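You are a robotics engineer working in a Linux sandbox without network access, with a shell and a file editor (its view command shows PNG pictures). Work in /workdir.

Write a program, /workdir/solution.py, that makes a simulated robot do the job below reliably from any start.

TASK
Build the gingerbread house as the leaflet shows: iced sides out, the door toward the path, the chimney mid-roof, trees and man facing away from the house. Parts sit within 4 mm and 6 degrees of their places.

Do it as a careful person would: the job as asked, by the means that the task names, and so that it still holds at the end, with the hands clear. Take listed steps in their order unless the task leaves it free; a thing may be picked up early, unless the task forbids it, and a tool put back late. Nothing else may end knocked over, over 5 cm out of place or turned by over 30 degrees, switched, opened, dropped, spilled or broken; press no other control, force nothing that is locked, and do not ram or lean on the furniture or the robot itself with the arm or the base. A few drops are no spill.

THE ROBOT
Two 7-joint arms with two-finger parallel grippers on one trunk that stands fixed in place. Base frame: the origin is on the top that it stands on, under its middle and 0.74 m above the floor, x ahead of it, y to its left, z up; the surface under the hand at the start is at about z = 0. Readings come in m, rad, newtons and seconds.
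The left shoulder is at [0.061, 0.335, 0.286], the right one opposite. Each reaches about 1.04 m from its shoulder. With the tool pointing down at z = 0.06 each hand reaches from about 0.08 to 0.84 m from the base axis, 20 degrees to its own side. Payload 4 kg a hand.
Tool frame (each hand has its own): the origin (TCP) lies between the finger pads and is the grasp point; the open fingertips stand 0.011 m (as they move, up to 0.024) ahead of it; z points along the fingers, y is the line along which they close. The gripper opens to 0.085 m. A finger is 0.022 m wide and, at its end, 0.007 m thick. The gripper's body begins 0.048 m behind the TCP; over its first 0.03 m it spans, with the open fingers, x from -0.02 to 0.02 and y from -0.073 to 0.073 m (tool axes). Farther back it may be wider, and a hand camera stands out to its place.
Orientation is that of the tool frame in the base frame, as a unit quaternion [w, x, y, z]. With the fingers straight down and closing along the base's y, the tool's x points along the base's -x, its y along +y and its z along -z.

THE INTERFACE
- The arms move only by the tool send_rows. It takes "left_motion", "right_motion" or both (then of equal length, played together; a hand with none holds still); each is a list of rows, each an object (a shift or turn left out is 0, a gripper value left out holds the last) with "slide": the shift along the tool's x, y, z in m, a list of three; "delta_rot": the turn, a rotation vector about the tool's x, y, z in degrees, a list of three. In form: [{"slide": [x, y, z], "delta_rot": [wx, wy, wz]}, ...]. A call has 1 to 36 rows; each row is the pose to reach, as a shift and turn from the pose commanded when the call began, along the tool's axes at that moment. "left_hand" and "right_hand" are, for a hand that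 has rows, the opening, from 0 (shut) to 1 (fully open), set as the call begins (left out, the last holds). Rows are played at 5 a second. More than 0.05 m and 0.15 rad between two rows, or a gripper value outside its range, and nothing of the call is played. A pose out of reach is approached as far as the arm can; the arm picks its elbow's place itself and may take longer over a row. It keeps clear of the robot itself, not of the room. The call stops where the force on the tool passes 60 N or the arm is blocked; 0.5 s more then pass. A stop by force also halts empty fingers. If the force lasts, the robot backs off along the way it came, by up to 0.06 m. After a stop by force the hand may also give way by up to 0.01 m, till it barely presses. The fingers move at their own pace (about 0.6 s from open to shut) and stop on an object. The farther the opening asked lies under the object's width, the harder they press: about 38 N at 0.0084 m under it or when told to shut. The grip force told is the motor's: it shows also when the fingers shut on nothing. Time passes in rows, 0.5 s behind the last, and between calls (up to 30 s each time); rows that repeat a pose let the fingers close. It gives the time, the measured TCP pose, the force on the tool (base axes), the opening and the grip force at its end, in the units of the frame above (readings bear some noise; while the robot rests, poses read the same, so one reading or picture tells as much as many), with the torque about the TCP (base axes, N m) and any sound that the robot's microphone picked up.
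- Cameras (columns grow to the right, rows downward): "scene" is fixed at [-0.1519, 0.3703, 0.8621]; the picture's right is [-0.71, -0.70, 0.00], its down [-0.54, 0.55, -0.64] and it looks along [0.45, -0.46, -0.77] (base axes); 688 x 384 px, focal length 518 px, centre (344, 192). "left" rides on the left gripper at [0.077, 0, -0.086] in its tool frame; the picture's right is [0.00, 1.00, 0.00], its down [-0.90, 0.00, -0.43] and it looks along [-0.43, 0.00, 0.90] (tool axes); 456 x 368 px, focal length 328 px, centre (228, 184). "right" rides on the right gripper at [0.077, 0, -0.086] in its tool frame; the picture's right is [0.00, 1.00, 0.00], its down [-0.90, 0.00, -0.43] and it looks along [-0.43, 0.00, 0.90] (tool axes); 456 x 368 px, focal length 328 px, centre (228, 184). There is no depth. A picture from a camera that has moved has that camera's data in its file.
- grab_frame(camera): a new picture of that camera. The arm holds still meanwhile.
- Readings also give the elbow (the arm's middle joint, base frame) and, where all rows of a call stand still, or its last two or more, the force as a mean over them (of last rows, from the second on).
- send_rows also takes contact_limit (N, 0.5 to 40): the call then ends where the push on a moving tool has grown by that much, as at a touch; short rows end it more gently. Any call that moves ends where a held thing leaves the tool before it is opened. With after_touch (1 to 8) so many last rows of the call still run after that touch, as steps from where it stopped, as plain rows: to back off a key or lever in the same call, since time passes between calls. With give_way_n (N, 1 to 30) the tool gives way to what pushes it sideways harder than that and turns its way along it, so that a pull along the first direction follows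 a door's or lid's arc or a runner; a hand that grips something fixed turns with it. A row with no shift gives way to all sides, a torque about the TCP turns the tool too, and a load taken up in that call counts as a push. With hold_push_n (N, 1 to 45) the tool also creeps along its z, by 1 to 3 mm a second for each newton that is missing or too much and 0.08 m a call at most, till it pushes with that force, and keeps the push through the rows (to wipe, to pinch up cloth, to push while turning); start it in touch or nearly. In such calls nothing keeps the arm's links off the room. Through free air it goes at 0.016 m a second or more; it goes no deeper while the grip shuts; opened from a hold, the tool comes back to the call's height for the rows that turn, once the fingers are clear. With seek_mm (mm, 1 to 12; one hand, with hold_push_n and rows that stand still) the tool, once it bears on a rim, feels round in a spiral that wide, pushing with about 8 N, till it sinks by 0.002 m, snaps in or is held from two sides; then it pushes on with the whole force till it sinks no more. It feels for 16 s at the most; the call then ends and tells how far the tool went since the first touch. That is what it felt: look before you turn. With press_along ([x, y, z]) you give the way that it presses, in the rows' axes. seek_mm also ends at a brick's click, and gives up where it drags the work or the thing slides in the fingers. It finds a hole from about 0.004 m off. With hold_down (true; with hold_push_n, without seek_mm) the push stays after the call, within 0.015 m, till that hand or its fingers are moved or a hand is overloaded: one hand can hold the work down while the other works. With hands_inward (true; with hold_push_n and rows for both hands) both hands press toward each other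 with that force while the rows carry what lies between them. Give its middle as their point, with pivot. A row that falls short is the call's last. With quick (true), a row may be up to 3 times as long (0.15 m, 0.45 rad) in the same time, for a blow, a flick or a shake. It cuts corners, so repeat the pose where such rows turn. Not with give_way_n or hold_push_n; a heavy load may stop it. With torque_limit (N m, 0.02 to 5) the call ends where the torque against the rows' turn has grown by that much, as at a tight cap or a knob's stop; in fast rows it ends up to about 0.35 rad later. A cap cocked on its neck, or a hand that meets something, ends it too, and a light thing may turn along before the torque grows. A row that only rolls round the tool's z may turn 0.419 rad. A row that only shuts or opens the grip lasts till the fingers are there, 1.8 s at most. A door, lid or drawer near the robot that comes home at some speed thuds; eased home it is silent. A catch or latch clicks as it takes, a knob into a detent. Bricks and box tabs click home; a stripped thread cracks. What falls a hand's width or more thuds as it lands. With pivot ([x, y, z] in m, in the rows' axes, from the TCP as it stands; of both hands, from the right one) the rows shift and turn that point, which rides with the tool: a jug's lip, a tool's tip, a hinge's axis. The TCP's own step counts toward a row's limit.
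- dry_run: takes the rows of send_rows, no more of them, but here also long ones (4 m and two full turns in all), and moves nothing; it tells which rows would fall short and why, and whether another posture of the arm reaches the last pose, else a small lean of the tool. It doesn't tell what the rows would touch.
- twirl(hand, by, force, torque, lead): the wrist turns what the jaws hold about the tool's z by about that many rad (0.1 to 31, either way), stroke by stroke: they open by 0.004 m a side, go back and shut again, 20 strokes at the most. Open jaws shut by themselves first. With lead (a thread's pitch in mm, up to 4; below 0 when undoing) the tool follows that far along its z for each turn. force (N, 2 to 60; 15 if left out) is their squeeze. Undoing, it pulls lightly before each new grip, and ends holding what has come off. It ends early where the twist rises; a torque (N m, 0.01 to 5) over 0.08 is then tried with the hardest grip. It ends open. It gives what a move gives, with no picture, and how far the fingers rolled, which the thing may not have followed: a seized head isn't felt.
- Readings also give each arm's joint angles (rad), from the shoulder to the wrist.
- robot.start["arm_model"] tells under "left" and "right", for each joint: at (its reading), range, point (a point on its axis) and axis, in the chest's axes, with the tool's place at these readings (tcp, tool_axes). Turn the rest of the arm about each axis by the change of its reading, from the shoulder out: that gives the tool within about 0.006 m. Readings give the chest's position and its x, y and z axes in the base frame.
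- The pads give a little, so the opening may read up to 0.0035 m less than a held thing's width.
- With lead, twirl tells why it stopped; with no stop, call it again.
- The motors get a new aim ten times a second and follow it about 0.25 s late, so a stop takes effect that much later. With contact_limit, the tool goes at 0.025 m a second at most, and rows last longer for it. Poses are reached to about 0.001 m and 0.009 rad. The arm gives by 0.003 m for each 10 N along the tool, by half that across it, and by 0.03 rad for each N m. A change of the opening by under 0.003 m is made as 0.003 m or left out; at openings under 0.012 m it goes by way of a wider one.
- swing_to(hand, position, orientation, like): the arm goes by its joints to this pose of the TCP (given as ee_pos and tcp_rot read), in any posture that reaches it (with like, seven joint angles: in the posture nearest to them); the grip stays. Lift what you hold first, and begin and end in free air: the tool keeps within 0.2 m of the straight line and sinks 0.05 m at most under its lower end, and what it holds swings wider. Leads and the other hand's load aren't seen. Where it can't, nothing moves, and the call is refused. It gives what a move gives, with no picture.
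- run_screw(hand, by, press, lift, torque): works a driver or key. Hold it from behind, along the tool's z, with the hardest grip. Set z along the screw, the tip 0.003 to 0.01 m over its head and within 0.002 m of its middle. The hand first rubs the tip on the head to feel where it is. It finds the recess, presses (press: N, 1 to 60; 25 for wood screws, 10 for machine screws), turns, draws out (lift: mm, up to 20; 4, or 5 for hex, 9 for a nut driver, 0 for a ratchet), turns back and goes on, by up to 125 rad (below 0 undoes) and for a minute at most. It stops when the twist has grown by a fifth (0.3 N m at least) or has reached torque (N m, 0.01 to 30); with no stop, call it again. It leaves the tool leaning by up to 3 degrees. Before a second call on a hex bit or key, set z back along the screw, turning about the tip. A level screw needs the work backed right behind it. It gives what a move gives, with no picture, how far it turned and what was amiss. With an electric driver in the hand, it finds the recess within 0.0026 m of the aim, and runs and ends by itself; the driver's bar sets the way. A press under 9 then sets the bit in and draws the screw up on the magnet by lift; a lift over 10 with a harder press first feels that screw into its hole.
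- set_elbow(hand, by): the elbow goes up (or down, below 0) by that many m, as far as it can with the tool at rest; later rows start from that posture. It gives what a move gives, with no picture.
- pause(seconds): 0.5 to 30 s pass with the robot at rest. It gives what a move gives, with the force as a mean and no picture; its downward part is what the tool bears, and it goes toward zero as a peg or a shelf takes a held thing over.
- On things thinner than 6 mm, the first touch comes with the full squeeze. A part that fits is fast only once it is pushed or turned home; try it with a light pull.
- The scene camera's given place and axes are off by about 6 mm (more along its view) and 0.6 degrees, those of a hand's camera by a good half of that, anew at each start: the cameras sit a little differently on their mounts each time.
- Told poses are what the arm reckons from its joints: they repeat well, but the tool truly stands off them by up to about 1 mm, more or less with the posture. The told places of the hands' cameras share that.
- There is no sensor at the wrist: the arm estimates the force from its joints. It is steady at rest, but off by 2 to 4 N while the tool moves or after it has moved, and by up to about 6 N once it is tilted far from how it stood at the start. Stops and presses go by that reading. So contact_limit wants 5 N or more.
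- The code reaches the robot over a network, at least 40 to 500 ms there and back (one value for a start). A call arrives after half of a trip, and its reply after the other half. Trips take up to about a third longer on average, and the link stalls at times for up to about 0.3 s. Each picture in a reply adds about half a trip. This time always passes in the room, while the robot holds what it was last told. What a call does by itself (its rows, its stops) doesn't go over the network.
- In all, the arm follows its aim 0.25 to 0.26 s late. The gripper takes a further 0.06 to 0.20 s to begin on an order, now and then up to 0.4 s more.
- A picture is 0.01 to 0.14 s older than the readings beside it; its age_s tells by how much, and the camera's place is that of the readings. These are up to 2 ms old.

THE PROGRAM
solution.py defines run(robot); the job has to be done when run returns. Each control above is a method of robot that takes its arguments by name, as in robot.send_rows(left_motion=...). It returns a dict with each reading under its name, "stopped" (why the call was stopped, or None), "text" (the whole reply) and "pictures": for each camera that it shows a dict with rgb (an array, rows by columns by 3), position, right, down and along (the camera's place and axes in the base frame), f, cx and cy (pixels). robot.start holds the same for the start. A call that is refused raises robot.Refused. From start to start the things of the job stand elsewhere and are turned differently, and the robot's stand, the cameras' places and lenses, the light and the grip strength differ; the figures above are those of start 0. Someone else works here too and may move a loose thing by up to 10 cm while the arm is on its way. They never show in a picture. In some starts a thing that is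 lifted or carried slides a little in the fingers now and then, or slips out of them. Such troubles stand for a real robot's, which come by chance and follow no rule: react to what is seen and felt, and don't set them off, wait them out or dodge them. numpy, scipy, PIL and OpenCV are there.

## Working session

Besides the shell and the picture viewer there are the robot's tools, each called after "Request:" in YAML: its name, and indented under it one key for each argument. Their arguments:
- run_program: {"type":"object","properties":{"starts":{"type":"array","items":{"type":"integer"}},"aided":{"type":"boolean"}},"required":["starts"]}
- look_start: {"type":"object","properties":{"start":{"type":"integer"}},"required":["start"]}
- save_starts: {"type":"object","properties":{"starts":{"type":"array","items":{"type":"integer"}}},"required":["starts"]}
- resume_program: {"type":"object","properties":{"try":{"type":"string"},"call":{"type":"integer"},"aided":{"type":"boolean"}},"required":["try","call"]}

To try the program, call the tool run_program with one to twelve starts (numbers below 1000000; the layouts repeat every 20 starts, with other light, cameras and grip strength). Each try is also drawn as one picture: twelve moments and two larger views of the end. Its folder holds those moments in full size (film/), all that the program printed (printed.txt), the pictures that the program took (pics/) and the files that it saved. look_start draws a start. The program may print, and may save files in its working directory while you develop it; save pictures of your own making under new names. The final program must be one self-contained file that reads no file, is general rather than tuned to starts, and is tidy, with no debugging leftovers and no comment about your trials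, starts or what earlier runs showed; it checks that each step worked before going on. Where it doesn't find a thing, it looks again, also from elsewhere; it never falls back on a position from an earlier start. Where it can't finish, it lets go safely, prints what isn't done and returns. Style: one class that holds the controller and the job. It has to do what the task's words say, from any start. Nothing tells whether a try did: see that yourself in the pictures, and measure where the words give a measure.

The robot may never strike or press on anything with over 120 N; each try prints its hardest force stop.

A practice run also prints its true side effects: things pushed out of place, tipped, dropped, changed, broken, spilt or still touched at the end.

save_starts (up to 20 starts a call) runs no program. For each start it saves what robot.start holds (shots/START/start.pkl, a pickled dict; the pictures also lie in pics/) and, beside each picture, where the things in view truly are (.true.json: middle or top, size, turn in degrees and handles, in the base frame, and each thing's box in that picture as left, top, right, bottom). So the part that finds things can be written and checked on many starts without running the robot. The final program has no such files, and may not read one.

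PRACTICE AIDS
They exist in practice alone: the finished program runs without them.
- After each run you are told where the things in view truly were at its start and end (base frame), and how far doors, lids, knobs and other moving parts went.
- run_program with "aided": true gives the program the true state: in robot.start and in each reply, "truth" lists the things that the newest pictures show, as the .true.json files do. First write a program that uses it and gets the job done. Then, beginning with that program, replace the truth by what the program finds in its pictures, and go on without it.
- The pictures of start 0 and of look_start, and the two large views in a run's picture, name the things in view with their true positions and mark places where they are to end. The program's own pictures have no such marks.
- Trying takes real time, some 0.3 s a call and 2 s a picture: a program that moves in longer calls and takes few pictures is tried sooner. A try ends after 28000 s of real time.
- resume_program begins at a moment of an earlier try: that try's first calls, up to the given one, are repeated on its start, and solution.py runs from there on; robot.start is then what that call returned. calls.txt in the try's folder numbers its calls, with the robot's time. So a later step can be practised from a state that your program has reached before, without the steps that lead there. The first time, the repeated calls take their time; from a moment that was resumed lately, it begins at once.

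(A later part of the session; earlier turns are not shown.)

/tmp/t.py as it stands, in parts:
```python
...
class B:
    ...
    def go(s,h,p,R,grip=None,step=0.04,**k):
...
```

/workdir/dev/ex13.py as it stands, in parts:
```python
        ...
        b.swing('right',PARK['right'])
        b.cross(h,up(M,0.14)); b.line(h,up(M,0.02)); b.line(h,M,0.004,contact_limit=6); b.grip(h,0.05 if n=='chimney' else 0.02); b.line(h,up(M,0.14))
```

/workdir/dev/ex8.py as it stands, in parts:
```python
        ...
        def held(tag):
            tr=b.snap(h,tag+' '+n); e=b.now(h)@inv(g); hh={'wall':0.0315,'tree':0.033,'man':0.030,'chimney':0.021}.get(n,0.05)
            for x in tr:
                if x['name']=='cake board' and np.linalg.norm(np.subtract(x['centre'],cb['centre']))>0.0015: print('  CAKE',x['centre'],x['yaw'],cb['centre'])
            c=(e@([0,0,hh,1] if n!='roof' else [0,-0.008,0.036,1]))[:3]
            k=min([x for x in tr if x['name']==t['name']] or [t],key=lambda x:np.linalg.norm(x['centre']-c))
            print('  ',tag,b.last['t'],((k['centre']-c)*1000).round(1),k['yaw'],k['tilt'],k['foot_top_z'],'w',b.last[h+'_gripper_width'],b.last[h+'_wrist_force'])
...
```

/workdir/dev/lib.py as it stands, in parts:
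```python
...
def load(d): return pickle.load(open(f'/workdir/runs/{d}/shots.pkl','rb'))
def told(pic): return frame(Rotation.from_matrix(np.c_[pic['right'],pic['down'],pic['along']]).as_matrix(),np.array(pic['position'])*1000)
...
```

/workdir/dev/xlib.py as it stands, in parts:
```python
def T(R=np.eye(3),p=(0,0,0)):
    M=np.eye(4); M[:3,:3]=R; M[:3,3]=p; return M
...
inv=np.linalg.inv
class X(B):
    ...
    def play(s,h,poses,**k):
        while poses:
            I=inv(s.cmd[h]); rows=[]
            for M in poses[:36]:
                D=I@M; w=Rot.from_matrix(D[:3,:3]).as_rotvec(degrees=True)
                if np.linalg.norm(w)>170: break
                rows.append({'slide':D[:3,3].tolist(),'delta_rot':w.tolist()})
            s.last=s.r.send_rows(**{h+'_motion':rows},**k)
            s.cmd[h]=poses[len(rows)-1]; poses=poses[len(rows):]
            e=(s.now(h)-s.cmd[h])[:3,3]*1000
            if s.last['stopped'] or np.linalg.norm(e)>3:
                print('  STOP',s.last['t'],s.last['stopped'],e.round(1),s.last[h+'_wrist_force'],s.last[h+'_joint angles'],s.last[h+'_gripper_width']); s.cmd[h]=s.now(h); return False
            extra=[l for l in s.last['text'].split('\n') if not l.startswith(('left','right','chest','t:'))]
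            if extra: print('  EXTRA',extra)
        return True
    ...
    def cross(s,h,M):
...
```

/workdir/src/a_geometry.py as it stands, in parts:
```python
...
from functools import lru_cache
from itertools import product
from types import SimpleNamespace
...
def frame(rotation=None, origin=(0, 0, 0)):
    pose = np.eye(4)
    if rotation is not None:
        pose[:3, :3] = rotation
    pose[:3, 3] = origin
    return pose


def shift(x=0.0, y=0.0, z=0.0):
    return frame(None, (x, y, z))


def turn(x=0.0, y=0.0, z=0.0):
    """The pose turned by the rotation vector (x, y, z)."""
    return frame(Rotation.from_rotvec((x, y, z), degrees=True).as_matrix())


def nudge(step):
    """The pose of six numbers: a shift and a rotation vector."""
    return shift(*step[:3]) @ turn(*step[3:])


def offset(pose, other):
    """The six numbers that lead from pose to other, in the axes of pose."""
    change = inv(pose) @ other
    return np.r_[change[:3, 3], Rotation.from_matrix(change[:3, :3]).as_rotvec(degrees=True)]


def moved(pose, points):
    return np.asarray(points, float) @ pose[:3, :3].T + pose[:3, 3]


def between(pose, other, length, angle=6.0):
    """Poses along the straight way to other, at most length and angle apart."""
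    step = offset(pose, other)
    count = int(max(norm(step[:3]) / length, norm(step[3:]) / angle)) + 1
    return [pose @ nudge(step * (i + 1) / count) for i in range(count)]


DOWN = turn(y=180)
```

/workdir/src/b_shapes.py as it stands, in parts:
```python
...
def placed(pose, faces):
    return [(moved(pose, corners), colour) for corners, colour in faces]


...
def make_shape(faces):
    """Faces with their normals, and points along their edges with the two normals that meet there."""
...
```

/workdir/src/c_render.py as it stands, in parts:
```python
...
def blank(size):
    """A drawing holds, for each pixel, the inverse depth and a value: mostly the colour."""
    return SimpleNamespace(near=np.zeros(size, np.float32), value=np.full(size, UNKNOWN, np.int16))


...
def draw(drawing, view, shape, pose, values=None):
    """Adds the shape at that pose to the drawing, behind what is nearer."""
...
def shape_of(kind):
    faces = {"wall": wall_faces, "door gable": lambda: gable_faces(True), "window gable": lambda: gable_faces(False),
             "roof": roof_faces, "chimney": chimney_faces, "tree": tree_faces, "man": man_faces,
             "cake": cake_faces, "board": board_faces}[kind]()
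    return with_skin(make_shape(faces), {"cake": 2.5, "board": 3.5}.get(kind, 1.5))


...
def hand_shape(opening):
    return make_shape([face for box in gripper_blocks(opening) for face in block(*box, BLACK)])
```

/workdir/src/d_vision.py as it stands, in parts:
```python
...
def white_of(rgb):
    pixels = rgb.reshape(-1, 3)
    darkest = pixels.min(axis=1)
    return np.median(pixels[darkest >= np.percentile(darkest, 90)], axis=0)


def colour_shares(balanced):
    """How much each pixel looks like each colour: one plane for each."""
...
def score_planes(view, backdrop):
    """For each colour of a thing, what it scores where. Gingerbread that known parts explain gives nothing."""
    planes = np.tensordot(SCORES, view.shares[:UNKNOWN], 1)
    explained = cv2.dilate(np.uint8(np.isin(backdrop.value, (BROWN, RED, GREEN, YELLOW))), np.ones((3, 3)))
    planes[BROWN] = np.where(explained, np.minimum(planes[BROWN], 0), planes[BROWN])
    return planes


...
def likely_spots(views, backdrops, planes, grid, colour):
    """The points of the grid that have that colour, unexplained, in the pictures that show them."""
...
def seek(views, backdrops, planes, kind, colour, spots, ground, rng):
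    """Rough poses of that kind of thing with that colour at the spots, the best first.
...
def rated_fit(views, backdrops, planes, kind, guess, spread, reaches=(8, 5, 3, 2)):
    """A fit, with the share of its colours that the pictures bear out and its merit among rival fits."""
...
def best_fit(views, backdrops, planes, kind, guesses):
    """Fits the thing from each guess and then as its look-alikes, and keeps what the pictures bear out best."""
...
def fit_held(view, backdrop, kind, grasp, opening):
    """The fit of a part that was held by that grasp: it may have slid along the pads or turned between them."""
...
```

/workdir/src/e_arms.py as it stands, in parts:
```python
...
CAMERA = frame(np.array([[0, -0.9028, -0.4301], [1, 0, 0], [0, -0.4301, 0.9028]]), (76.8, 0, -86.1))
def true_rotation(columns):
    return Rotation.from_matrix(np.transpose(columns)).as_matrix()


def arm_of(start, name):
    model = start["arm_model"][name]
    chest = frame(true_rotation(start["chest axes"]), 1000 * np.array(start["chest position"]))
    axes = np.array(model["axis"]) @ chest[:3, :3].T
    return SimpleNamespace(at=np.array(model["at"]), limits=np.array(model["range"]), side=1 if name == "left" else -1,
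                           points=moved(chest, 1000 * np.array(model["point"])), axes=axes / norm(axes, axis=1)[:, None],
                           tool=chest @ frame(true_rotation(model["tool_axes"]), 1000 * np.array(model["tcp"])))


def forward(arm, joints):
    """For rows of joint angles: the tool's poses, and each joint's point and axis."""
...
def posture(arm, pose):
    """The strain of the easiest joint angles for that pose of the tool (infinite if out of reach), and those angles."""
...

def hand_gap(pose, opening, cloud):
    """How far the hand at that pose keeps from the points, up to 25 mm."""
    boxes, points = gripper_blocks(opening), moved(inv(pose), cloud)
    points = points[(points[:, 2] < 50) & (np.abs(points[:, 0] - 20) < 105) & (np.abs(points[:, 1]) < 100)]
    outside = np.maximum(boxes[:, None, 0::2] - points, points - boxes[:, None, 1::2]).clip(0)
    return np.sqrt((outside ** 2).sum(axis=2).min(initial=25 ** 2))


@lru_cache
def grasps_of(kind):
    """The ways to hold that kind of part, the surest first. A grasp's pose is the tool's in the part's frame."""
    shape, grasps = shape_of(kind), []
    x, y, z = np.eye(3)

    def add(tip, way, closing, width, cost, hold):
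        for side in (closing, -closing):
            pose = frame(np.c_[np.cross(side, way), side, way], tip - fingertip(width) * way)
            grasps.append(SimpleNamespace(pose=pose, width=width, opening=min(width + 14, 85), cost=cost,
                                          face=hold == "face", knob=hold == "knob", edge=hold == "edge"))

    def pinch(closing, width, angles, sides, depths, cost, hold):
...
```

```bash
cd /workdir && cat dev/t12.py; cat > dev/t15.py <<'E'
from dev.lib import *
for r in RUNS[:6]:
    S=load(r)
    for cam in('left','right'):
        B=[];T=[]
        for s in S:
            if s['cam']!=cam: continue
            R=frame(s['pose'][1],s['pose'][0]*1000); P=told(s['pic'])@inv(CAMERA)
            B.append(np.r_[P[:3,3]-R[:3,3],Rotation.from_matrix(P[:3,:3]@R[:3,:3].T).as_rotvec(degrees=True)]); T.append(offset(R,P))
        print(r,cam,len(B),'base',np.median(B,0),np.std(B,0),'tool',np.median(T,0),np.std(T,0))
import glob
for d in sorted(glob.glob('shots/*/start.pkl'))[:20]:
    st=pickle.load(open(d,'rb')); o=[]
    for cam in('left','right'):
        q=st[cam+'_tcp_rot']; R=frame(Rotation.from_quat(q,scalar_first=True).as_matrix(),np.array(st[cam+'_ee_pos'])*1000)
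        o.append(offset(R,told(st['pictures'][cam])@inv(CAMERA)))
    print(d,*o,st['pictures']['left']['f'],st['pictures']['right']['f'],st['left_ee_pos'],st['right_ee_pos'])
E
python -m dev.t15
```

```text
from dev.ba import *
out=[];lab=[]
for r in eval(sys.argv[1]):
    S,M,CK=calibrated(r)
    for i,s in enumerate(S):
        if not s['tag'].startswith('over'): continue
        kind=s['tag'][5:]; v=mkview(s,M[s['cam']]); hh={'wall':63,'tree':62,'man':61,'chimney':44}.get(kind,96)
        gs=[turn(x=-90)@turn(z=a) for a in (0,90,180,270)] if kind=='roof' else [shift(z=hh)@turn(z=a)@DOWN for a in (0,180)]
        if kind=='roof': gs=[shift(0,-28,34)@g for g in gs]
        hv=[x for x in S[:i] if x['tag']=='hover '+kind][-1]; ht=told(hv['pic'])@inv(CAMT)
        c=[(norm(offset(P@g,ht)[3:])+norm(offset(P@g,ht)[:2]),k) for n,P in truths([hv]) if n==kind for k,g in enumerate(gs)]
        if not c: continue
        g=gs[min(c)[1]]; E=v.tool@inv(g); mid=shape_of(kind).middle*(1,0,1)+(0,-8*(kind=='roof'),0)
        ts=[t for t in s['truth'] if t['name'].endswith(kind)]
        if not ts: continue
        t0=min(ts,key=lambda t:norm(np.array(t['centre'])*1000-moved(E,mid)))
        others=[(shape_of(n),P) for n,P in truths([dict(truth=[t for t in s['truth'] if t is not t0])])]
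        b=backdrop(v,others); t=time.time(); f=fit_held(v,b,kind,SimpleNamespace(pose=g,knob=kind=='roof',face=kind not in('roof','chimney'),width={'roof':18.6,'chimney':23.8}.get(kind,5.8)),v.opening)
        R=v.tool[:3,:3]; tr=(np.array(t0['centre'])*1000-moved(E,mid))@R; me=(moved(f.pose,mid)-moved(E,mid))@R
        if abs(me-tr).max()>2 or f.support<.8: print(r[4:],i,kind[:6],'true',tr.round(1),'err',(me-tr).round(1),'rot',offset(v.tool,f.pose@g)[3:].round(1),t0['tilt'],'sup %.2f'%f.support,'sq %.2f w %.1f'%(f.squash,v.opening))
        if abs(me-tr).max()>2.6 : out.append(overlay(v,b,shape_of(kind),f.pose,1)); lab.append(r[4:]+' %d'%i)
if out: save(out[:12],4,1,lab)
010_start22 left 35 base [ 0.86  0.43  0.09 -0.03  0.   -0.03] [0.18 0.21 0.24 0.04 0.06 0.04] tool [-0.37 -0.47 -0.04  0.02 -0.01  0.02] [0.67 0.63 0.28 0.05 0.05 0.04]
010_start22 right 17 base [ 0.2   0.46  0.7  -0.01  0.01  0.01] [0.15 0.2  0.31 0.04 0.06 0.05] tool [ 0.25  0.02 -0.68  0.01  0.   -0.  ] [0.45 0.31 0.3  0.06 0.05 0.04]
010_start24 left 21 base [-0.97 -0.16  0.27  0.06  0.01 -0.02] [0.19 0.21 0.27 0.06 0.05 0.11] tool [ 0.07  0.72 -0.22 -0.01 -0.02  0.02] [0.55 0.7  0.29 0.07 0.08 0.1 ]
010_start24 right 15 base [-0.15 -0.55  0.59  0.08  0.   -0.04] [0.27 0.25 0.29 0.05 0.05 0.15] tool [-0.26 -0.28 -0.58  0.02  0.04  0.05] [0.31 0.45 0.27 0.09 0.07 0.15]
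010_start25 left 39 base [ 1.19 -0.05  0.25 -0.02  0.04 -0.1 ] [0.24 0.2  0.25 0.06 0.04 0.05] tool [ 0.11 -0.82 -0.27 -0.01  0.    0.1 ] [0.6  0.92 0.27 0.05 0.07 0.05]
010_start25 right 13 base [ 0.39  0.49  0.78 -0.02  0.06 -0.11] [0.17 0.17 0.15 0.05 0.05 0.04] tool [ 0.36  0.33 -0.81  0.04 -0.02  0.11] [0.45 0.48 0.16 0.05 0.07 0.04]
010_start26 left 31 base [ 1.13  0.67  0.28  0.01 -0.03  0.03] [0.19 0.18 0.25 0.05 0.05 0.05] tool [-0.59 -0.9  -0.27  0.02 -0.   -0.04] [0.77 0.93 0.29 0.05 0.05 0.05]
010_start26 right 21 base [ 0.38  0.67  0.94  0.   -0.03  0.02] [0.24 0.21 0.25 0.05 0.03 0.05] tool [ 0.53  0.14 -0.94 -0.02 -0.02 -0.02] [0.59 0.45 0.3  0.04 0.05 0.05]
010_start27 left 31 base [ 0.38 -1.19  0.22 -0.04 -0.02  0.04] [0.22 0.2  0.27 0.05 0.05 0.04] tool [ 0.93 -0.28 -0.21  0.02  0.02 -0.04] [0.75 0.89 0.28 0.06 0.05 0.05]
010_start27 right 21 base [ 0.69 -0.38  0.77 -0.04 -0.06  0.08] [0.19 0.16 0.2  0.06 0.06 0.04] tool [-0.38  0.62 -0.77 -0.02 -0.01 -0.08] [0.47 0.58 0.32 0.07 0.07 0.04]
010_start28 left 31 base [-0.3  -0.91  0.09 -0.08 -0.05 -0.01] [0.22 0.14 0.16 0.06 0.04 0.06] tool [ 0.83  0.13 -0.11  0.03  0.05  0.01] [0.77 0.52 0.25 0.07 0.08 0.06]
010_start28 right 21 base [ 0.28 -0.73  0.58 -0.07 -0.02 -0.03] [0.18 0.16 0.32 0.05 0.05 0.05] tool [-0.21 -0.09 -0.55  0.02 -0.03  0.03] [0.59 0.49 0.33 0.07 0.08 0.05]
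shots/0/start.pkl [-1.14  0.55 -0.35  0.09  0.04 -0.04] [-0.29  0.74 -0.98  0.07  0.06 -0.02] 327.9 327.9 [0.4356, 0.148, 0.3345] [0.4779, -0.2597, 0.2635]
shots/1/start.pkl [-0.38 -1.05 -0.17 -0.02 -0.05 -0.01] [-0.74 -0.56 -0.63 -0.01 -0.09  0.06] 327.9 327.9 [0.4296, 0.1641, 0.3381] [0.4128, -0.2025, 0.3329]
shots/10/start.pkl [-0.02  0.9  -0.31  0.05 -0.08  0.02] [ 0.49  0.2  -0.7   0.08 -0.07  0.02] 327.9 327.9 [0.4384, 0.14, 0.2494] [0.4813, -0.2539, 0.2823]
shots/11/start.pkl [ 0.92 -0.61 -0.27 -0.02 -0.01 -0.07] [-0.19 -0.54 -0.66 -0.06 -0.08 -0.09] 327.9 327.9 [0.4766, 0.2618, 0.2724] [0.4292, -0.1659, 0.3477]
shots/12/start.pkl [-0.89  0.88 -0.38  0.11 -0.06 -0.11] [-0.1   0.76 -0.78  0.08 -0.02 -0.06] 327.9 327.9 [0.5373, 0.0836, 0.3394] [0.455, -0.2973, 0.3541]
shots/13/start.pkl [ 0.96  0.89 -0.23  0.03  0.02 -0.08] [ 0.68 -0.05 -0.81 -0.08  0.04  0.05] 327.9 327.9 [0.3616, 0.1027, 0.3549] [0.4931, -0.2285, 0.2965]
shots/14/start.pkl [-1.39  0.32 -0.49  0.08  0.01  0.04] [-0.58  0.49 -1.07  0.11  0.06 -0.03] 327.9 327.9 [0.4274, 0.1691, 0.3137] [0.4217, -0.1836, 0.3384]
shots/15/start.pkl [-1.09  0.08 -0.19 -0.03  0.01  0.04] [-0.17  0.58 -0.66 -0.05  0.07  0.07] 327.9 327.9 [0.5002, 0.2119, 0.2735] [0.4392, -0.1368, 0.2894]
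shots/16/start.pkl [ 0.21  1.19 -0.69 -0.04  0.01 -0.1 ] [ 0.52  0.57 -0.58 -0.01  0.01 -0.12] 327.9 327.9 [0.4291, 0.1651, 0.3425] [0.5105, -0.1858, 0.2507]
shots/17/start.pkl [ 0.93  0.04 -0.46 -0.02 -0.05  0.07] [ 0.42 -0.48 -0.78 -0.07  0.01  0.1 ] 327.9 327.9 [0.3649, 0.0916, 0.3377] [0.4051, -0.2184, 0.3521]
shots/18/start.pkl [-1.38 -0.11 -0.28  0.05  0.01 -0.05] [-0.6   0.68 -0.66  0.02  0.03 -0.08] 327.9 327.9 [0.4387, 0.1376, 0.2494] [0.4216, -0.1838, 0.3558]
shots/19/start.pkl [-1.12 -0.06 -0.22 -0.01 -0.02 -0.05] [-0.67  0.46 -0.88  0.03  0.02  0.01] 327.9 327.9 [0.4458, 0.1124, 0.3005] [0.4936, -0.227, 0.2708]
shots/2/start.pkl [ 0.37 -0.99 -0.13  0.05 -0.02  0.01] [ 0.07 -0.46 -0.69  0.05  0.01 -0.05] 327.9 327.9 [0.4133, 0.2003, 0.3148] [0.4871, -0.2428, 0.3302]
shots/3/start.pkl [-0.86  0.15 -0.25 -0.07 -0.04 -0.18] [-0.44  0.67 -0.44 -0.07 -0.03 -0.04] 327.9 327.9 [0.4376, 0.1398, 0.3133] [0.4369, -0.1436, 0.3456]
shots/4/start.pkl [-0.44  0.84 -0.36  0.02  0.11  0.02] [ 0.18  0.63 -0.52  0.04  0.1   0.  ] 327.9 327.9 [0.4289, 0.1648, 0.2913] [0.4732, -0.2676, 0.2906]
shots/5/start.pkl [-0.93  0.6   0.18  0.14  0.1   0.05] [-0.3   0.67 -0.8   0.11  0.11 -0.09] 327.9 327.9 [0.4427, 0.1247, 0.2564] [0.4579, -0.2938, 0.3115]
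shots/6/start.pkl [-0.93  0.66 -0.12 -0.09 -0.09 -0.15] [-0.47  0.93 -0.83 -0.04 -0.02 -0.05] 327.9 327.9 [0.432, 0.157, 0.2996] [0.4725, -0.27, 0.3461]
shots/7/start.pkl [ 0.17 -0.99 -0.03 -0.03 -0.02  0.02] [-0.03 -0.66 -0.32 -0.06  0.02  0.04] 327.9 327.9 [0.4913, 0.2326, 0.2653] [0.428, -0.1685, 0.2656]
shots/8/start.pkl [ 0.05 -1.21 -0.15 -0.05 -0.04 -0.01] [-0.54 -0.64 -1.03 -0.01 -0.1   0.02] 327.9 327.9 [0.4142, 0.1994, 0.3491] [0.4326, -0.1563, 0.3444]
shots/9/start.pkl [-0.26 -0.54 -0.15 -0.11  0.08  0.  ] [-0.31  0.12 -0.53 -0.03  0.06 -0.04] 327.9 327.9 [0.4237, 0.1794, 0.2635] [0.4974, -0.219, 0.3011]
```

```bash
cd /workdir && python - <<'E'
import re
p='src/e_arms.py'; s=open(p).read()
s=s.replace('''            grasps.append(SimpleNamespace(pose=pose, width=width, opening=min(width + 14, 85), cost=cost,
                                          face=hold == "face", knob=hold == "knob", edge=hold == "edge"))
''','''            opening = min(width + 14, 85)
            if hand_gap(pose, opening, shape.cloud) > 3:
                grasps.append(SimpleNamespace(pose=pose, width=width, opening=opening, cost=cost, face=hold == "face",
                                              knob=hold == "knob", shut=width - (1.3 if hold == "face" else 2.8)))
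''')
s=s.replace('''def hand_gap(pose''','''@lru_cache
def hand_cloud(opening):
    shape = hand_shape(opening)
    return np.r_[np.unique(shape.corners, axis=0), shape.edge_points[::3]]


def hand_gap(pose''')
open(p,'w').write(s)
E
cat > src/f_job.py <<'E'
# ---------------------------------------------------------------- the job

SLOPE = turn(x=-50) @ shift(0, -3, -73.2)
# The leaflet's steps: the part, its pose on the cake board, how far it slides down into place and
# on how many of the first steps it rests.
STEPS = [("wall", SLOTS["wall"][0], 9, 0), ("wall", SLOTS["wall"][1], 9, 0),
         ("door gable", shift(y=-10), 63, 2), ("window gable", shift(y=70) @ turn(z=180), 63, 2),
         ("roof", shift(0, 30, 100) @ turn(z=90) @ SLOPE, 17, 4), ("roof", shift(0, 30, 100) @ turn(z=-90) @ SLOPE, 17, 4),
         ("chimney", shift(0, 30, 95.5), 12, 6),
         ("tree", SLOTS["tree"][0], 9, 0), ("tree", SLOTS["tree"][1], 9, 0), ("man", SLOTS["man"][0], 9, 0)]
FAMILIES = [("roof",), ("door gable", "window gable"), ("wall",), ("chimney",), ("tree", "man")]
BOARD_TOP, CAKE_TOP = 12.0, 22.0
HOVER = 70.0
TRIES = 5


class Setback(Exception):
    """A step did not go as planned."""


class HouseBuilder:
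    def __init__(self, robot):
        self.robot = robot
        self.rng = np.random.default_rng(0)
        self.hands = [SimpleNamespace(name=name, arm=arm_of(robot.start, name), bias=np.zeros(3), mount=np.eye(4),
                                      tint=None, load=None, parked=False) for name in ("left", "right")]
        self.steps = [SimpleNamespace(kind=kind, entry=entry, rests_on=rests_on, part=None, tries=0,
                                      poses=[pose, pose @ turn(z=180)] if kind == "chimney" else [pose])
                      for kind, pose, entry, rests_on in STEPS]
        self.parts = [SimpleNamespace(number=number, kind=step.kind, pose=None, last=None)
                      for number, step in enumerate(self.steps)]
        self.cake = self.board = None
        self.read(robot.start)

    # ------------------------------------------------------------ moving the hands

    def read(self, reply):
        for hand in self.hands:
            rotation = Rotation.from_quat(np.roll(reply[f"{hand.name}_tcp_rot"], -1)).as_matrix()
            hand.pose = frame(rotation, 1000 * np.array(reply[f"{hand.name}_ee_pos"]) + hand.bias)
            hand.joints = np.array(reply[f"{hand.name}_joint angles"])
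            hand.opening = 1000 * reply[f"{hand.name}_gripper_width"]
            hand.squeeze = reply[f"{hand.name}_gripper_force"]
            if hand.load:
                hand.load.part.pose = hand.pose @ hand.load.pose

    def other(self, hand):
        return self.hands[hand is self.hands[0]]

    def play(self, hand, poses, **options):
        """Sends the tool through the poses. Tells whether it got to the last one without a touch."""
        hand.parked = False
        for first in range(0, len(poses), 20):
            some = poses[first:first + 20]
            rows = [offset(hand.pose, pose) for pose in some + some[-1:]]
            motion = [{"slide": (row[:3] / 1000).tolist(), "delta_rot": row[3:].tolist()} for row in rows]
            reply = self.robot.send_rows(**{f"{hand.name}_motion": motion}, **options)
            self.read(reply)
            stop = reply["stopped"] or ""
            if hand.load and "left the tool" in stop:
                raise self.dropped(hand)
            if "contact_limit" in options and stop:
                return False
            if stop or norm(offset(hand.pose, some[-1])) > 6:
                raise Setback(f"the {hand.name} hand did not get where it was sent")
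        return True

    def move(self, hand, pose, length=15.0, **options):
        return self.play(hand, between(hand.pose, pose, length), **options)

    def set_fingers(self, hand, opening):
        still = [{"slide": [0, 0, 0], "delta_rot": [0, 0, 0]}] * 3
        self.read(self.robot.send_rows(**{f"{hand.name}_motion": still, f"{hand.name}_hand": opening / 85}))

    def travel(self, hand, target):
        """Goes up as far as needed, across the way that the joints like, and down to the target."""
        strain, joints = posture(hand.arm, target)
        if np.isinf(strain):
            raise Setback(f"the {hand.name} hand cannot reach where it should go")
        shares = np.linspace(0, 1, 25)
        path = forward(hand.arm, hand.joints + np.outer(shares, joints - hand.joints))[0]
        first, last = offset(path[0], hand.pose), offset(path[-1], target)
        path = np.array([pose @ nudge(first + share * (last - first)) for pose, share in zip(path, shares)])
        path[:, 2, 3] = np.linspace(hand.pose[2, 3], target[2, 3], len(path))
        lifts = self.lifts(self.bulk(hand), path)
        path[:, 2, 3] = path[:, 2, 3].clip((path[:, 2, 3] + lifts)[lifts > 0].max(initial=0))
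        length, angle = (25, 5) if hand.load else (38, 6.5)
        self.play(hand, between(hand.pose, path[0], length) + paced(path, length, angle) + between(path[-1], target, length))

    def park(self, hand):
        if not hand.parked:
            side = hand.arm.side
            self.travel(hand, shift(270, 500 * side, 300) @ turn(z=130 * side) @ DOWN)
            hand.parked = True

    # ------------------------------------------------------------ the room for the hands

    def ground(self, points):
        """The height of the table or board under the points."""
        heights = np.zeros(points.shape[:-1])
        for pose, half in ((self.board, (149, 329)), (self.cake, (99.5, 99.5))):
            if pose is not None:
                heights[(np.abs(moved(inv(pose), points)[..., :2]) < half).all(axis=-1)] = pose[2, 3]
        return heights

    def floor(self, points):
        """The ground, with a slope behind the parts board that keeps the hands off the leaflet."""
        if self.board is None:
            return self.ground(points)
        return np.maximum(self.ground(points), ((moved(inv(self.board), points)[..., 0] - 158) / 0.45).clip(0, 270))

    def things(self, without=()):
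        """Kind and pose of the boards and of the parts whose places are known."""
        parts = [(part.kind, part.pose) for part in self.parts if all(part is not skipped for skipped in without)]
        return [(kind, pose) for kind, pose in [("board", self.board), ("cake", self.cake)] + parts if pose is not None]

    def obstacles(self, without=()):
        cloud = np.concatenate([np.zeros((0, 3))] + [moved(pose, shape_of(kind).cloud) for kind, pose in self.things(without)])
        return cloud[cloud[:, 2] > self.ground(cloud) + 2]

    def bulk(self, hand):
        """Points all over the hand and its load, in the tool frame."""
        points = hand_cloud(round(hand.opening))
        return np.r_[points, moved(hand.load.pose, shape_of(hand.load.part.kind).cloud[::3])] if hand.load else points

    def lifts(self, points, poses):
        """How much higher each pose has to be for these points to keep 30 mm from everything."""
        corner, cell = np.array([-200, -800]), 5
        grid = np.mgrid[corner[0]:1000:cell, corner[1]:800:cell, 0:1].squeeze(3).transpose(1, 2, 0).astype(float)
        heights = self.floor(grid).clip(115 if any(part.pose is None for part in self.parts) else 0)

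        def cells(cloud):
            index = ((cloud[..., :2] - corner) / cell).round().astype(int).clip(0, np.array(heights.shape) - 1)
            return index[..., 0], index[..., 1]

        cloud = self.obstacles([hand.load.part for hand in self.hands if hand.load])
        np.maximum.at(heights, cells(cloud), cloud[:, 2])
        heights = cv2.dilate(heights, cv2.getStructuringElement(cv2.MORPH_ELLIPSE, (11, 11)))
        clouds = np.array([moved(pose, points) for pose in poses])
        return (heights[cells(clouds)] + 30 - clouds[..., 2]).max(axis=1)

    # ------------------------------------------------------------ looking

    def look(self, hand):
        picture = self.robot.grab_frame(camera=hand.name)["pictures"][hand.name]
        told = frame(true_rotation([picture[axis] for axis in ("right", "down", "along")]),
                     1000 * np.array(picture["position"]))
        tool = told @ inv(CAMERA)
        hand.bias, hand.pose = hand.bias + tool[:3, 3] - hand.pose[:3, 3], tool
        white = white_of(picture["rgb"])
        rgb = (picture["rgb"] / (white if hand.tint is None else hand.tint * white.mean())).astype(np.float32)
        return SimpleNamespace(pose=told @ hand.mount, tool=tool, focal=picture["f"], rgb=rgb, shares=colour_shares(rgb),
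                               centre=np.array([picture["cx"], picture["cy"]]) - 0.5, tint=white / white.mean(),
                               hands=[(hand_shape(round(each.opening)), each.pose) for each in self.hands])

    def look_at(self, hand, point, distance, yaw, tilt=0.0):
        """A picture of the point from that far, or farther where things stand in the way; None if out of reach."""
        poses = [shift(*point) @ turn(z=yaw) @ turn(y=tilt) @ DOWN @ frame(CAMERA[:3, :3]) @ shift(z=-distance - more)
                 @ inv(CAMERA) for more in range(0, 120, 20)]
        for pose, lift in zip(poses, self.lifts(self.bulk(hand), poses)):
            if lift <= 0 and np.isfinite(posture(hand.arm, pose)[0]):
                self.travel(hand, pose)
                return self.look(hand)
        return None

    def looks(self, hand, aims):
        """Pictures with the open hand; the aims' yaws count toward the hand's own side."""
        self.park(self.other(hand))
        if hand.opening < 80:
            self.set_fingers(hand, 85)
        views = [self.look_at(hand, point, distance, yaw * hand.arm.side, tilt) for point, distance, yaw, tilt in aims]
        return [view for view in views if view]

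    def ring(self, hand):
        """Pictures of the cake board from three sides."""
        return self.looks(hand, [(self.cake[:3, 3], *aim) for aim in ((300, 90, 10), (240, 180, 10), (240, 0, 10))])

    def backdrops(self, views, things):
        """For each picture, a drawing of the hands and of these things."""
        drawings = []
        for view in views:
            drawings.append(blank(view.rgb.shape[:2]))
            for shape, pose in view.hands + [(shape_of(kind), pose) for kind, pose in things]:
                draw(drawings[-1], view, shape, pose)
        return drawings

    def evidence(self, views, things):
        backdrops = self.backdrops(views, things)
        return views, backdrops, [score_planes(view, backdrop) for view, backdrop in zip(views, backdrops)]

    # ------------------------------------------------------------ knowing where things are

    def find_board(self, views, kind, colour, top, things):
        """The fit of the cake board or parts board, wherever it lies."""
        evidence = self.evidence(views, things)
        grid = np.mgrid[40:600:5, -450:450:5, 0:1].reshape(3, -1).T + (0, 0, top + 2)
        spots = likely_spots(*evidence, grid, colour)
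        if not len(spots):
            return None
        bottom = top + shape_of(kind).corners[:, 2].min()
        guesses = seek(*evidence, kind, colour, spots, lambda points: np.full(points.shape[:-1], bottom), self.rng)
        found = best_fit(*evidence, kind, guesses)
        return levelled(found.pose, top) if found.support > 0.4 else None

    def find_cake(self, hand):
        for y, yaw in ((0, 90), (180, 90), (-180, 90), (0, 10), (0, 170)):
            views = self.looks(hand, [((320, y * hand.arm.side, 20), 380, yaw, 0)])
            pose = self.find_board(views, "cake", PINK, CAKE_TOP, []) if views else None
            if pose is not None:
                return self.put_cake(pose)
        raise Setback("the cake board is not to be seen")

    def put_cake(self, pose):
        """Notes where the cake board lies, and with it all that stands on it."""
        for step in self.steps:
            if step.part:
                step.part.pose = pose @ inv(self.cake) @ step.part.pose
        self.cake = pose

    def calibrate(self, hand, views):
        """Finds how the camera truly sits on its mount from its pictures of the cake board. Tells whether they show it."""
        standing = [(step.kind, step.part.pose) for step in self.steps if step.part]
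        found = fit(views, self.backdrops(views, standing), shape_of("cake"), self.cake, (5, 5, 0.3, 0.05, 0.05, 3),
                    (12, 8, 5, 3, 2), (4, 4, 4, 0.5, 0.5, 0.5) if hand.tint is None else (0.2, 0.2, 0.2, 0.02, 0.02, 0.02))
        if found.support < 0.55:
            return False
        self.put_cake(levelled(found.pose, CAKE_TOP))
        if hand.tint is None:
            hand.mount, hand.tint = found.mount, np.median([view.tint for view in views], axis=0)
            for view in views:
                view.pose = view.pose @ found.mount
        return True

    def circle_cake(self, hand):
        """Pictures from around the cake board, which is looked for if it isn't where it was."""
        for attempt in range(3):
            if attempt or self.cake is None:
                self.find_cake(hand)
            views = self.ring(hand)
            if views and self.calibrate(hand, views):
                return views
        raise Setback("the cake board is not to be made out")

    def track_cake(self, views, step, without):
        """Measures the cake board anew, together with the parts that the step rests on."""
        under = self.steps[:step.rests_on]
        shape = make_shape(shape_of("cake").faces
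                           + [face for each in under for face in placed(each.poses[0], shape_of(each.kind).faces)])
        things = [thing for thing in self.things([each.part for each in under] + without) if thing[0] != "cake"]
        found = fit(views, self.backdrops(views, things), shape, self.cake, (2, 2, 0.5, 0.1, 0.1, 1), (10, 6, 4, 2))
        if found.support < 0.55:
            raise Setback("the cake board or the house is not as it was")
        self.put_cake(levelled(found.pose, CAKE_TOP))

    def refit(self, part, views, spread):
        return rated_fit(*self.evidence(views, self.things([part])), part.kind, part.pose, spread)

    def miss(self, step, pose):
        """How far a part at that pose is from the step's place; up to 1 counts as there."""
        middle = shift(*shape_of(step.kind).middle)
        errors = [offset(self.cake @ goal @ middle, pose @ middle) for goal in step.poses]
        return min(max(norm(error[:3]) / 3.3, norm(error[3:]) / 5) for error in errors)

    def tick_off(self):
        for step in self.steps:
            step.part = next((part for part in self.parts if part.kind == step.kind and part.pose is not None
                              and self.miss(step, part.pose) <= 1), None)

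    def covered(self, step):
        """Whether a part stands in its place on top of this step's."""
        return any(later.part and any(step is each for each in self.steps[:later.rests_on]) for later in self.steps)

    def confirm_parts(self, views):
        """Measures the known parts anew, from the top of the house down, and forgets those that are gone."""
        standing = [step.part for step in self.steps[::-1] if step.part]
        for part in standing + [part for part in self.parts if all(part is not each for each in standing)]:
            if part.pose is None or any(step.part is part and self.covered(step) for step in self.steps):
                continue
            found = self.refit(part, views, (4, 4, 4, 4, 4, 4))
            if found.length > 12:
                part.last, part.pose = part.pose, found.pose if found.sure else None
                self.tick_off()

    def search_parts(self, views):
        """Looks for the missing parts in whatever gingerbread the known ones don't explain."""
        grid = np.mgrid[20:600:5, -450:450:5, 3:165:6].reshape(3, -1).T.astype(float)
        for family in 2 * [family for family in FAMILIES for part in self.parts if part.kind in family]:
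            missing = {part.kind: part for part in self.parts if part.pose is None and part.kind in family}
            if not missing:
                continue
            evidence = self.evidence(views, self.things())
            grid = likely_spots(*evidence, grid, BROWN)
            guesses = [part.last for part in missing.values() if part.last is not None]
            if len(grid):
                guesses += seek(*evidence, str(self.rng.choice(list(missing))), BROWN, grid, self.ground, self.rng)[:3]
            fits = [best_fit(*evidence, kind, guesses) for kind in missing if guesses]
            best = max((found for found in fits if found.sure), key=lambda found: found.merit, default=None)
            if best:
                missing[best.kind].pose = best.pose
                missing[best.kind].fresh = True

    def tell_apart(self, views, parts):
        """With all the others drawn in, settles which way round each part is, and which of its family."""
        for family in FAMILIES:
            members = [part for part in parts if part.kind in family and part.pose is not None]
            fits = []
            for part in members:
                evidence = self.evidence(views, self.things([part]))
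                fits.append({kind: best_fit(*evidence, kind, [part.pose]) for kind in family})
            best = max(permutations(part.kind for part in members),
                       key=lambda kinds: sum(found[kind].merit for found, kind in zip(fits, kinds)))
            for part, found, kind in zip(members, fits, best):
                part.kind, part.pose = kind, found[kind].pose if found[kind].sure else None

    def take_stock(self, views):
        self.confirm_parts(views)
        missing = [part for part in self.parts if part.pose is None]
        self.search_parts(views)
        self.tell_apart(views, missing)
        self.tick_off()
        return all(part.pose is not None for part in self.parts)

    def survey(self):
        """Finds the boards and all parts; while one is missing, from more places."""
        views = []
        hands = sorted(self.hands, key=lambda hand: hand.parked)
        for hand in hands:
            y = hand.arm.side
            views += self.circle_cake(hand)
            views += self.looks(hand, [((320, 220 * y, 20), 380, 25, 0), ((320, 200 * y, 20), 380, 90, 0),
                                       ((370, 270 * y, 20), 380, 150, 0)])
        for attempt in range(3):
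            if self.board is None:
                self.board = self.find_board(views, "board", SLATE, BOARD_TOP, self.things())
        if self.board is None:
            raise Setback("the parts board is not to be seen")
        if self.board[0, 0] < 0:
            self.board = self.board @ turn(z=180)
        for hand in hands[::-1]:
            if self.take_stock(views):
                return
            y = hand.arm.side
            views += self.looks(hand, [((200, 300 * y, 10), 300, 100, 0), ((160, 60 * y, 10), 300, 170, 0),
                                       ((470, 60 * y, 10), 320, 10, 0), ((470, 330 * y, 10), 320, 30, 0),
                                       (self.cake[:3, 3], 280, 270, 0)])
        self.take_stock(views)

    # ------------------------------------------------------------ choosing hand and grasp

    def effort(self, hand, grasp, tool, cloud):
        """What it costs to have the tool there with that grasp: infinite without room or reach."""
        corners = moved(tool, hand_shape(round(grasp.width)).corners)
        if tool[2, 2] > -0.4 or (corners[:, 2] - self.floor(corners)).min() < 0.5:
            return np.inf
        gap = min(hand_gap(pose, grasp.opening, cloud) for pose in (tool, tool @ shift(z=-25), shift(z=20) @ tool))
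        if gap < 1:
            return np.inf
        strain = max(posture(hand.arm, pose)[0] for pose in (tool, shift(z=40) @ tool @ shift(z=-HOVER)))
        return strain + max(6 - gap, 0) / 2

    def best_goal(self, hand, grasp, step, cloud):
        return min(((self.effort(hand, grasp, self.cake @ goal @ grasp.pose, cloud), i) for i, goal in enumerate(step.poses)))

    def plan(self, step):
        """The part, hand and grasp for the step, and whether the other hand has to take the part over."""
        parts = [part for part in self.free_parts(step)]
        parts.sort(key=lambda part: -self.strays(part))
        for stray in (True, False):
            options, picks = [], []
            for part in [part for part in parts if self.strays(part) == stray]:
                cloud = self.obstacles([part])
                for grasp, hand in product(grasps_of(step.kind), self.hands):
                    if grasp.cost > min([option[0] for option in options], default=np.inf):
                        break
                    cost = grasp.cost + self.effort(hand, grasp, part.pose @ grasp.pose, cloud)
                    cost += 0.1 * hand.parked + 0.2 * (part.pose[1, 3] * hand.arm.side < 0)
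                    if np.isfinite(cost):
                        picks.append((cost, part, hand, grasp, True))
                        cost += self.best_goal(hand, grasp, step, cloud)[0]
                    if np.isfinite(cost):
                        options.append((cost, part, hand, grasp, False))
            if not options:
                for cost, part, hand, grasp, over in sorted(picks, key=lambda pick: pick[0])[:8]:
                    cost += self.meeting(hand, grasp, grasp.pose, part, step)[0]
                    if np.isfinite(cost):
                        options.append((cost, part, hand, grasp, over))
            if options:
                return min(options, key=lambda option: option[0])[1:]
        raise Setback(f"there is no way to take hold of the {step.kind}")

    def free_parts(self, step):
        return [part for part in self.parts if part.kind == step.kind and part.pose is not None
                and all(each.part is not part for each in self.steps)]

    def strays(self, part):
        """Whether the part lies over the cake board, where it is in the way."""
        return bool((np.abs(moved(inv(self.cake) @ part.pose, shape_of(part.kind).corners)[:, :2]).max(axis=1) < 95).any())

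    def meeting(self, giver, first, held, part, step):
        """Cost, grasp and the part's pose for handing it over; held is the giver's tool in the part's frame."""
        taker, cloud = self.other(giver), self.obstacles([part])
        fingers = np.concatenate([moved(held @ shift(z=-back), hand_shape(round(first.opening)).edge_points)
                                  for back in (0, 15)])
        best = (np.inf, None, None)
        for grasp in grasps_of(step.kind):
            if grasp.cost + 2 > best[0]:
                break
            gap = min(hand_gap(grasp.pose @ shift(z=-back), grasp.opening, fingers) for back in (0, 25))
            cost = grasp.cost + max(12 - gap, 0) / 3 + self.best_goal(taker, grasp, step, cloud)[0] if gap > 4 else np.inf
            if not cost + 2 < best[0]:
                continue
            across = unit(grasp.pose[:3, 2] - held[:3, 2]) * giver.arm.side
            up = -grasp.pose[:3, 2] - held[:3, 2] + 0.1 * held[:3, 0]
            up = unit(up - across * (up @ across))
            upright = frame(np.array([np.cross(across, up), across, up])) @ shift(*-shape_of(step.kind).middle)
            points = np.r_[moved(held, hand_cloud(85)), moved(grasp.pose, hand_cloud(85)), shape_of(step.kind).corners]
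            pitches = range(0, 360, 45) if grasp.pose[:3, 2] @ held[:3, 2] < -0.9 else (-25, 0, 25)
            poses = [shift(x, y, 100) @ turn(y=pitch) @ upright for x, y, pitch in product((290, 370), (-150, 150), pitches)]
            for pose, lift in zip(poses, self.lifts(points, poses)):
                pose = shift(z=lift + 1) @ pose
                strain = sum(max(posture(hand.arm, pose @ tool @ shift(z=-back))[0] for back in (0, 120))
                             for hand, tool in ((giver, held), (taker, grasp.pose)))
                if cost + strain + pose[2, 3] / 100 < best[0]:
                    best = (cost + strain + pose[2, 3] / 100, grasp, pose)
        return best

    # ------------------------------------------------------------ handling parts

    def dropped(self, hand):
        part, hand.load = hand.load.part, None
        part.last, part.pose = hand.source @ inv(hand.grasp.pose), None
        return Setback(f"the {part.kind} slipped out of the {hand.name} hand")

    def withdraw(self, hand, distance=HOVER):
        """Opens the fingers and draws them back along themselves."""
        hand.load = None
        self.set_fingers(hand, hand.grasp.opening)
        clear = hand.pose @ shift(z=-30)
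        self.play(hand, between(hand.pose, clear, 8) + between(clear, hand.pose @ shift(z=-distance), 20))

    def grip(self, hand, part, grasp):
        """From the hand's place before the part: looks at it once more, closes in and grips it lightly."""
        hand.grasp = grasp
        self.set_fingers(hand, 0)
        self.set_fingers(hand, grasp.opening)
        for _ in range(3):
            found = self.refit(part, [self.look(hand)], (3, 3, 2, 2, 2, 3))
            if not found.sure:
                raise Setback(f"the {part.kind} is not where it was")
            part.pose = found.pose
            hand.source = part.pose @ grasp.pose
            before = hand.source @ shift(z=-HOVER)
            if norm(offset(hand.pose, before)) < 5:
                break
            self.move(hand, before)
        near = hand.source @ shift(z=10 - HOVER)
        self.play(hand, between(hand.pose, near, 5) + between(near, hand.source, 5), contact_limit=7)
        if norm(offset(hand.pose, hand.source)[:3]) < 4:
            for tighter in (0, 1.2, 2.4):
                self.set_fingers(hand, grasp.shut - tighter)
                if hand.squeeze > 2:
                    hand.load = SimpleNamespace(part=part, pose=inv(hand.pose) @ part.pose)
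                    return
                self.set_fingers(hand, grasp.opening)
        self.withdraw(hand)
        raise Setback(f"the {hand.name} hand got no hold on the {part.kind}")

    def measure_load(self, hand, view):
        """Finds how the part sits in the fingers."""
        part = hand.load.part
        found = fit_held(view, self.backdrops([view], self.things([part]))[0], part.kind, hand.grasp, hand.opening)
        if found.support < 0.55:
            raise Setback(f"the {part.kind} sits badly in the hand") if hand.squeeze > 1 else self.dropped(hand)
        hand.load.pose, part.pose = inv(view.tool) @ found.pose, found.pose

    def pick(self, hand, part, grasp):
        self.park(self.other(hand))
        self.travel(hand, part.pose @ grasp.pose @ shift(z=-HOVER))
        self.grip(hand, part, grasp)
        self.move(hand, shift(z=20) @ hand.pose, 6)
        self.move(hand, shift(z=max(self.lifts(self.bulk(hand), [hand.pose])[0], 10)) @ hand.pose, 25)
        self.measure_load(hand, self.look(hand))

    def hand_over(self, giver, step):
        taker, part = self.other(giver), giver.load.part
        cost, grasp, pose = self.meeting(giver, giver.grasp, inv(giver.load.pose), part, step)
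        if np.isinf(cost):
            raise Setback(f"the {part.kind} cannot be handed over")
        self.travel(giver, pose @ inv(giver.load.pose))
        self.measure_load(giver, self.look(giver))
        self.travel(taker, part.pose @ grasp.pose @ shift(z=-120))
        self.move(taker, part.pose @ grasp.pose @ shift(z=-HOVER))
        self.grip(taker, part, grasp)
        self.withdraw(giver, 120)
        self.park(giver)
        self.measure_load(taker, self.look(taker))

    def set_in(self, hand, step):
        """Lines the load up over its place, lowers it till it is seated and lets go."""
        part = hand.load.part

        def goal():
            grasp = SimpleNamespace(**{**vars(hand.grasp), "pose": inv(hand.load.pose)})
            cost, which = self.best_goal(hand, grasp, step, self.obstacles([part]))
            if np.isinf(cost):
                raise Setback(f"the {part.kind} has moved in the fingers so that it cannot be set in")
            return step.poses[which] @ shift(z=1.3 if step.kind == "roof" else 0)

        def tool(height):
            return shift(z=height) @ self.cake @ place @ inv(hand.load.pose)

        place = goal()
        self.travel(hand, tool(step.entry + 40))
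        for _ in range(3):
            for height, allowed in ((40, 4), (6, 1.5)):
                for _ in range(3):
                    if norm(offset(hand.pose, tool(step.entry + height))) > 2:
                        self.move(hand, tool(step.entry + height), 10)
                    view = self.look(hand)
                    self.measure_load(hand, view)
                    self.track_cake([view], step, [])
                    error = offset(frame(origin=hand.pose[:3, 3]) @ hand.pose @ frame(origin=(0, 0, 0)), hand.pose)
                    error = (self.cake @ place)[:2, 3] - part.pose[:2, 3]
                    if norm(np.r_[error, offset(part.pose, self.cake @ place)[3:]]) < allowed:
                        break
                    goal()
            depth = 4 if hand.grasp.face and step.kind != "roof" else 1.5
            self.play(hand, between(hand.pose, tool(step.entry + 3), 3) + between(tool(step.entry + 3), tool(3), 3)
                      + between(tool(3), tool(-depth), 1.5), contact_limit=6)
            self.measure_load(hand, self.look(hand))
            if self.miss(step, part.pose) < 1.4:
                break
            self.move(hand, shift(z=step.entry + 15 + (self.cake @ place - part.pose)[2, 3]) @ hand.pose, 5)
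        else:
            raise Setback(f"the {part.kind} does not go into its place")
        self.withdraw(hand)
        return part

    def check(self, hand, part, step):
        """Measures a part that was just set in, from where the hand is and from its side."""
        views = [self.look(hand)]
        middle = moved(part.pose, shape_of(part.kind).middle)
        outward = -part.pose[:3, 1]
        yaw = np.degrees(np.arctan2(-outward[1], -outward[0]))
        side = self.look_at(hand, middle, 200, yaw) or self.look_at(hand, middle, 200, yaw + 180)
        views += [side] if side else []
        self.track_cake(views, step, [])
        found = self.refit(part, views, (3, 3, 3, 3, 3, 3))
        part.pose = found.pose
        if not found.sure or self.miss(step, part.pose) > 1:
            raise Setback(f"the {part.kind} is not in its place")
        self.tick_off()

    def carry_out(self, step):
        part, hand, grasp, two_hands = self.plan(step)
        self.pick(hand, part, grasp)
        if two_hands:
            self.hand_over(hand, step)
            hand = self.other(hand)
        self.set_in(hand, step)
        self.check(hand, part, step)

    def put_back(self, hand):
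        """Lowers the load where it was taken, or else where the hand is, and lets go."""
        self.park(self.other(hand))
        self.travel(hand, shift(z=max(self.lifts(self.bulk(hand), [hand.source])[0], 0)) @ hand.source)
        points = moved(hand.pose, self.bulk(hand))
        self.move(hand, shift(z=(self.ground(points) - points[:, 2]).max() - 2) @ hand.pose, 3, contact_limit=6)
        self.withdraw(hand)

    # ------------------------------------------------------------ the whole job

    def next_step(self):
        return next((step for step in self.steps if not step.part and step.tries < TRIES and self.free_parts(step)
                     and all(each.part for each in self.steps[:step.rests_on]) and not self.covered(step)), None)

    def build(self):
        known = inspected = False
        setbacks = 0
        while setbacks < 12:
            try:
                for hand in self.hands:
                    if hand.load:
                        self.put_back(hand)
                if not known:
                    self.survey()
                    known = True
                step = self.next_step()
                if step:
                    step.tries += 1
                    inspected = False
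                    self.carry_out(step)
                elif inspected:
                    break
                else:
                    inspected = True
                    self.confirm_parts(self.circle_cake(min(self.hands, key=lambda hand: hand.parked)))
                    known = all(step.part for step in self.steps)
            except (Setback, self.robot.Refused) as reason:
                print(f"Looking again: {reason}.")
                setbacks, known = setbacks + 1, False
        self.finish()

    def finish(self):
        for hand in self.hands:
            try:
                if hand.load:
                    self.put_back(hand)
                self.park(hand)
            except (Setback, self.robot.Refused) as reason:
                print(f"The {hand.name} hand stays where it is: {reason}.")
        undone = [step.kind for step in self.steps if not step.part]
        print(f"Not in place: {', '.join(undone)}." if undone else "The gingerbread house is built.")


def run(robot):
    HouseBuilder(robot).build()
E
python - <<'E'
p='/workdir/src/a_geometry.py'; s=open(p).read()
s=s.replace("from itertools import product","from itertools import permutations, product")
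s=s.replace('''DOWN = turn(y=180)
''','''def paced(path, length, angle):
    """Poses along the path after its first, at most length and angle apart."""
    steps = np.array([offset(pose, other) for pose, other in zip(path, path[1:])])
    sizes = np.maximum(norm(steps[:, :3], axis=1) / length, norm(steps[:, 3:], axis=1) / angle) + 1e-6
    marks = np.r_[0, sizes.cumsum()]
    places = np.interp(np.linspace(0, marks[-1], int(marks[-1]) + 2)[1:-1], marks, np.arange(len(path)))
    return [path[int(place)] @ nudge(steps[int(place)] * (place % 1)) for place in places] + [path[-1]]


def levelled(pose, height):
    return shift(*pose[:2, 3], height) @ turn(z=np.degrees(np.arctan2(pose[1, 0], pose[0, 0])))


def unit(vector):
    return vector / norm(vector)


DOWN = turn(y=180)
''')
open(p,'w').write(s)
p='/workdir/src/f_job.py'; s=open(p).read()
s=s.replace('''                    error = offset(frame(origin=hand.pose[:3, 3]) @ hand.pose @ frame(origin=(0, 0, 0)), hand.pose)
''','').replace('''                missing[best.kind].fresh = True
''','')
open(p,'w').write(s)
E
ls runs/010_start24 runs/010_start24/pics | head -20; cat runs/010_start24/pics/$(ls runs/010_start24/pics | grep json | sed -n 8p) | head -30
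```

```text
runs/010_start24:
calls.txt
film
film.png
log.txt
pics
printed.txt
shots.pkl
solution.py

runs/010_start24/pics:
000_left.json
000_left.png
000_right.json
000_right.png
000_scene.json
000_scene.png
004_left.json
004_left.png
006_left.json
{"position": [0.255, 0.0189, 0.2515], "right": [0.0005, 1.0, 0.006], "down": [0.9634, -0.0021, 0.2681], "along": [0.2681, 0.0056, -0.9633], "f": 327.9, "cx": 228.0, "cy": 184.0, "age_s": 0.036}
```

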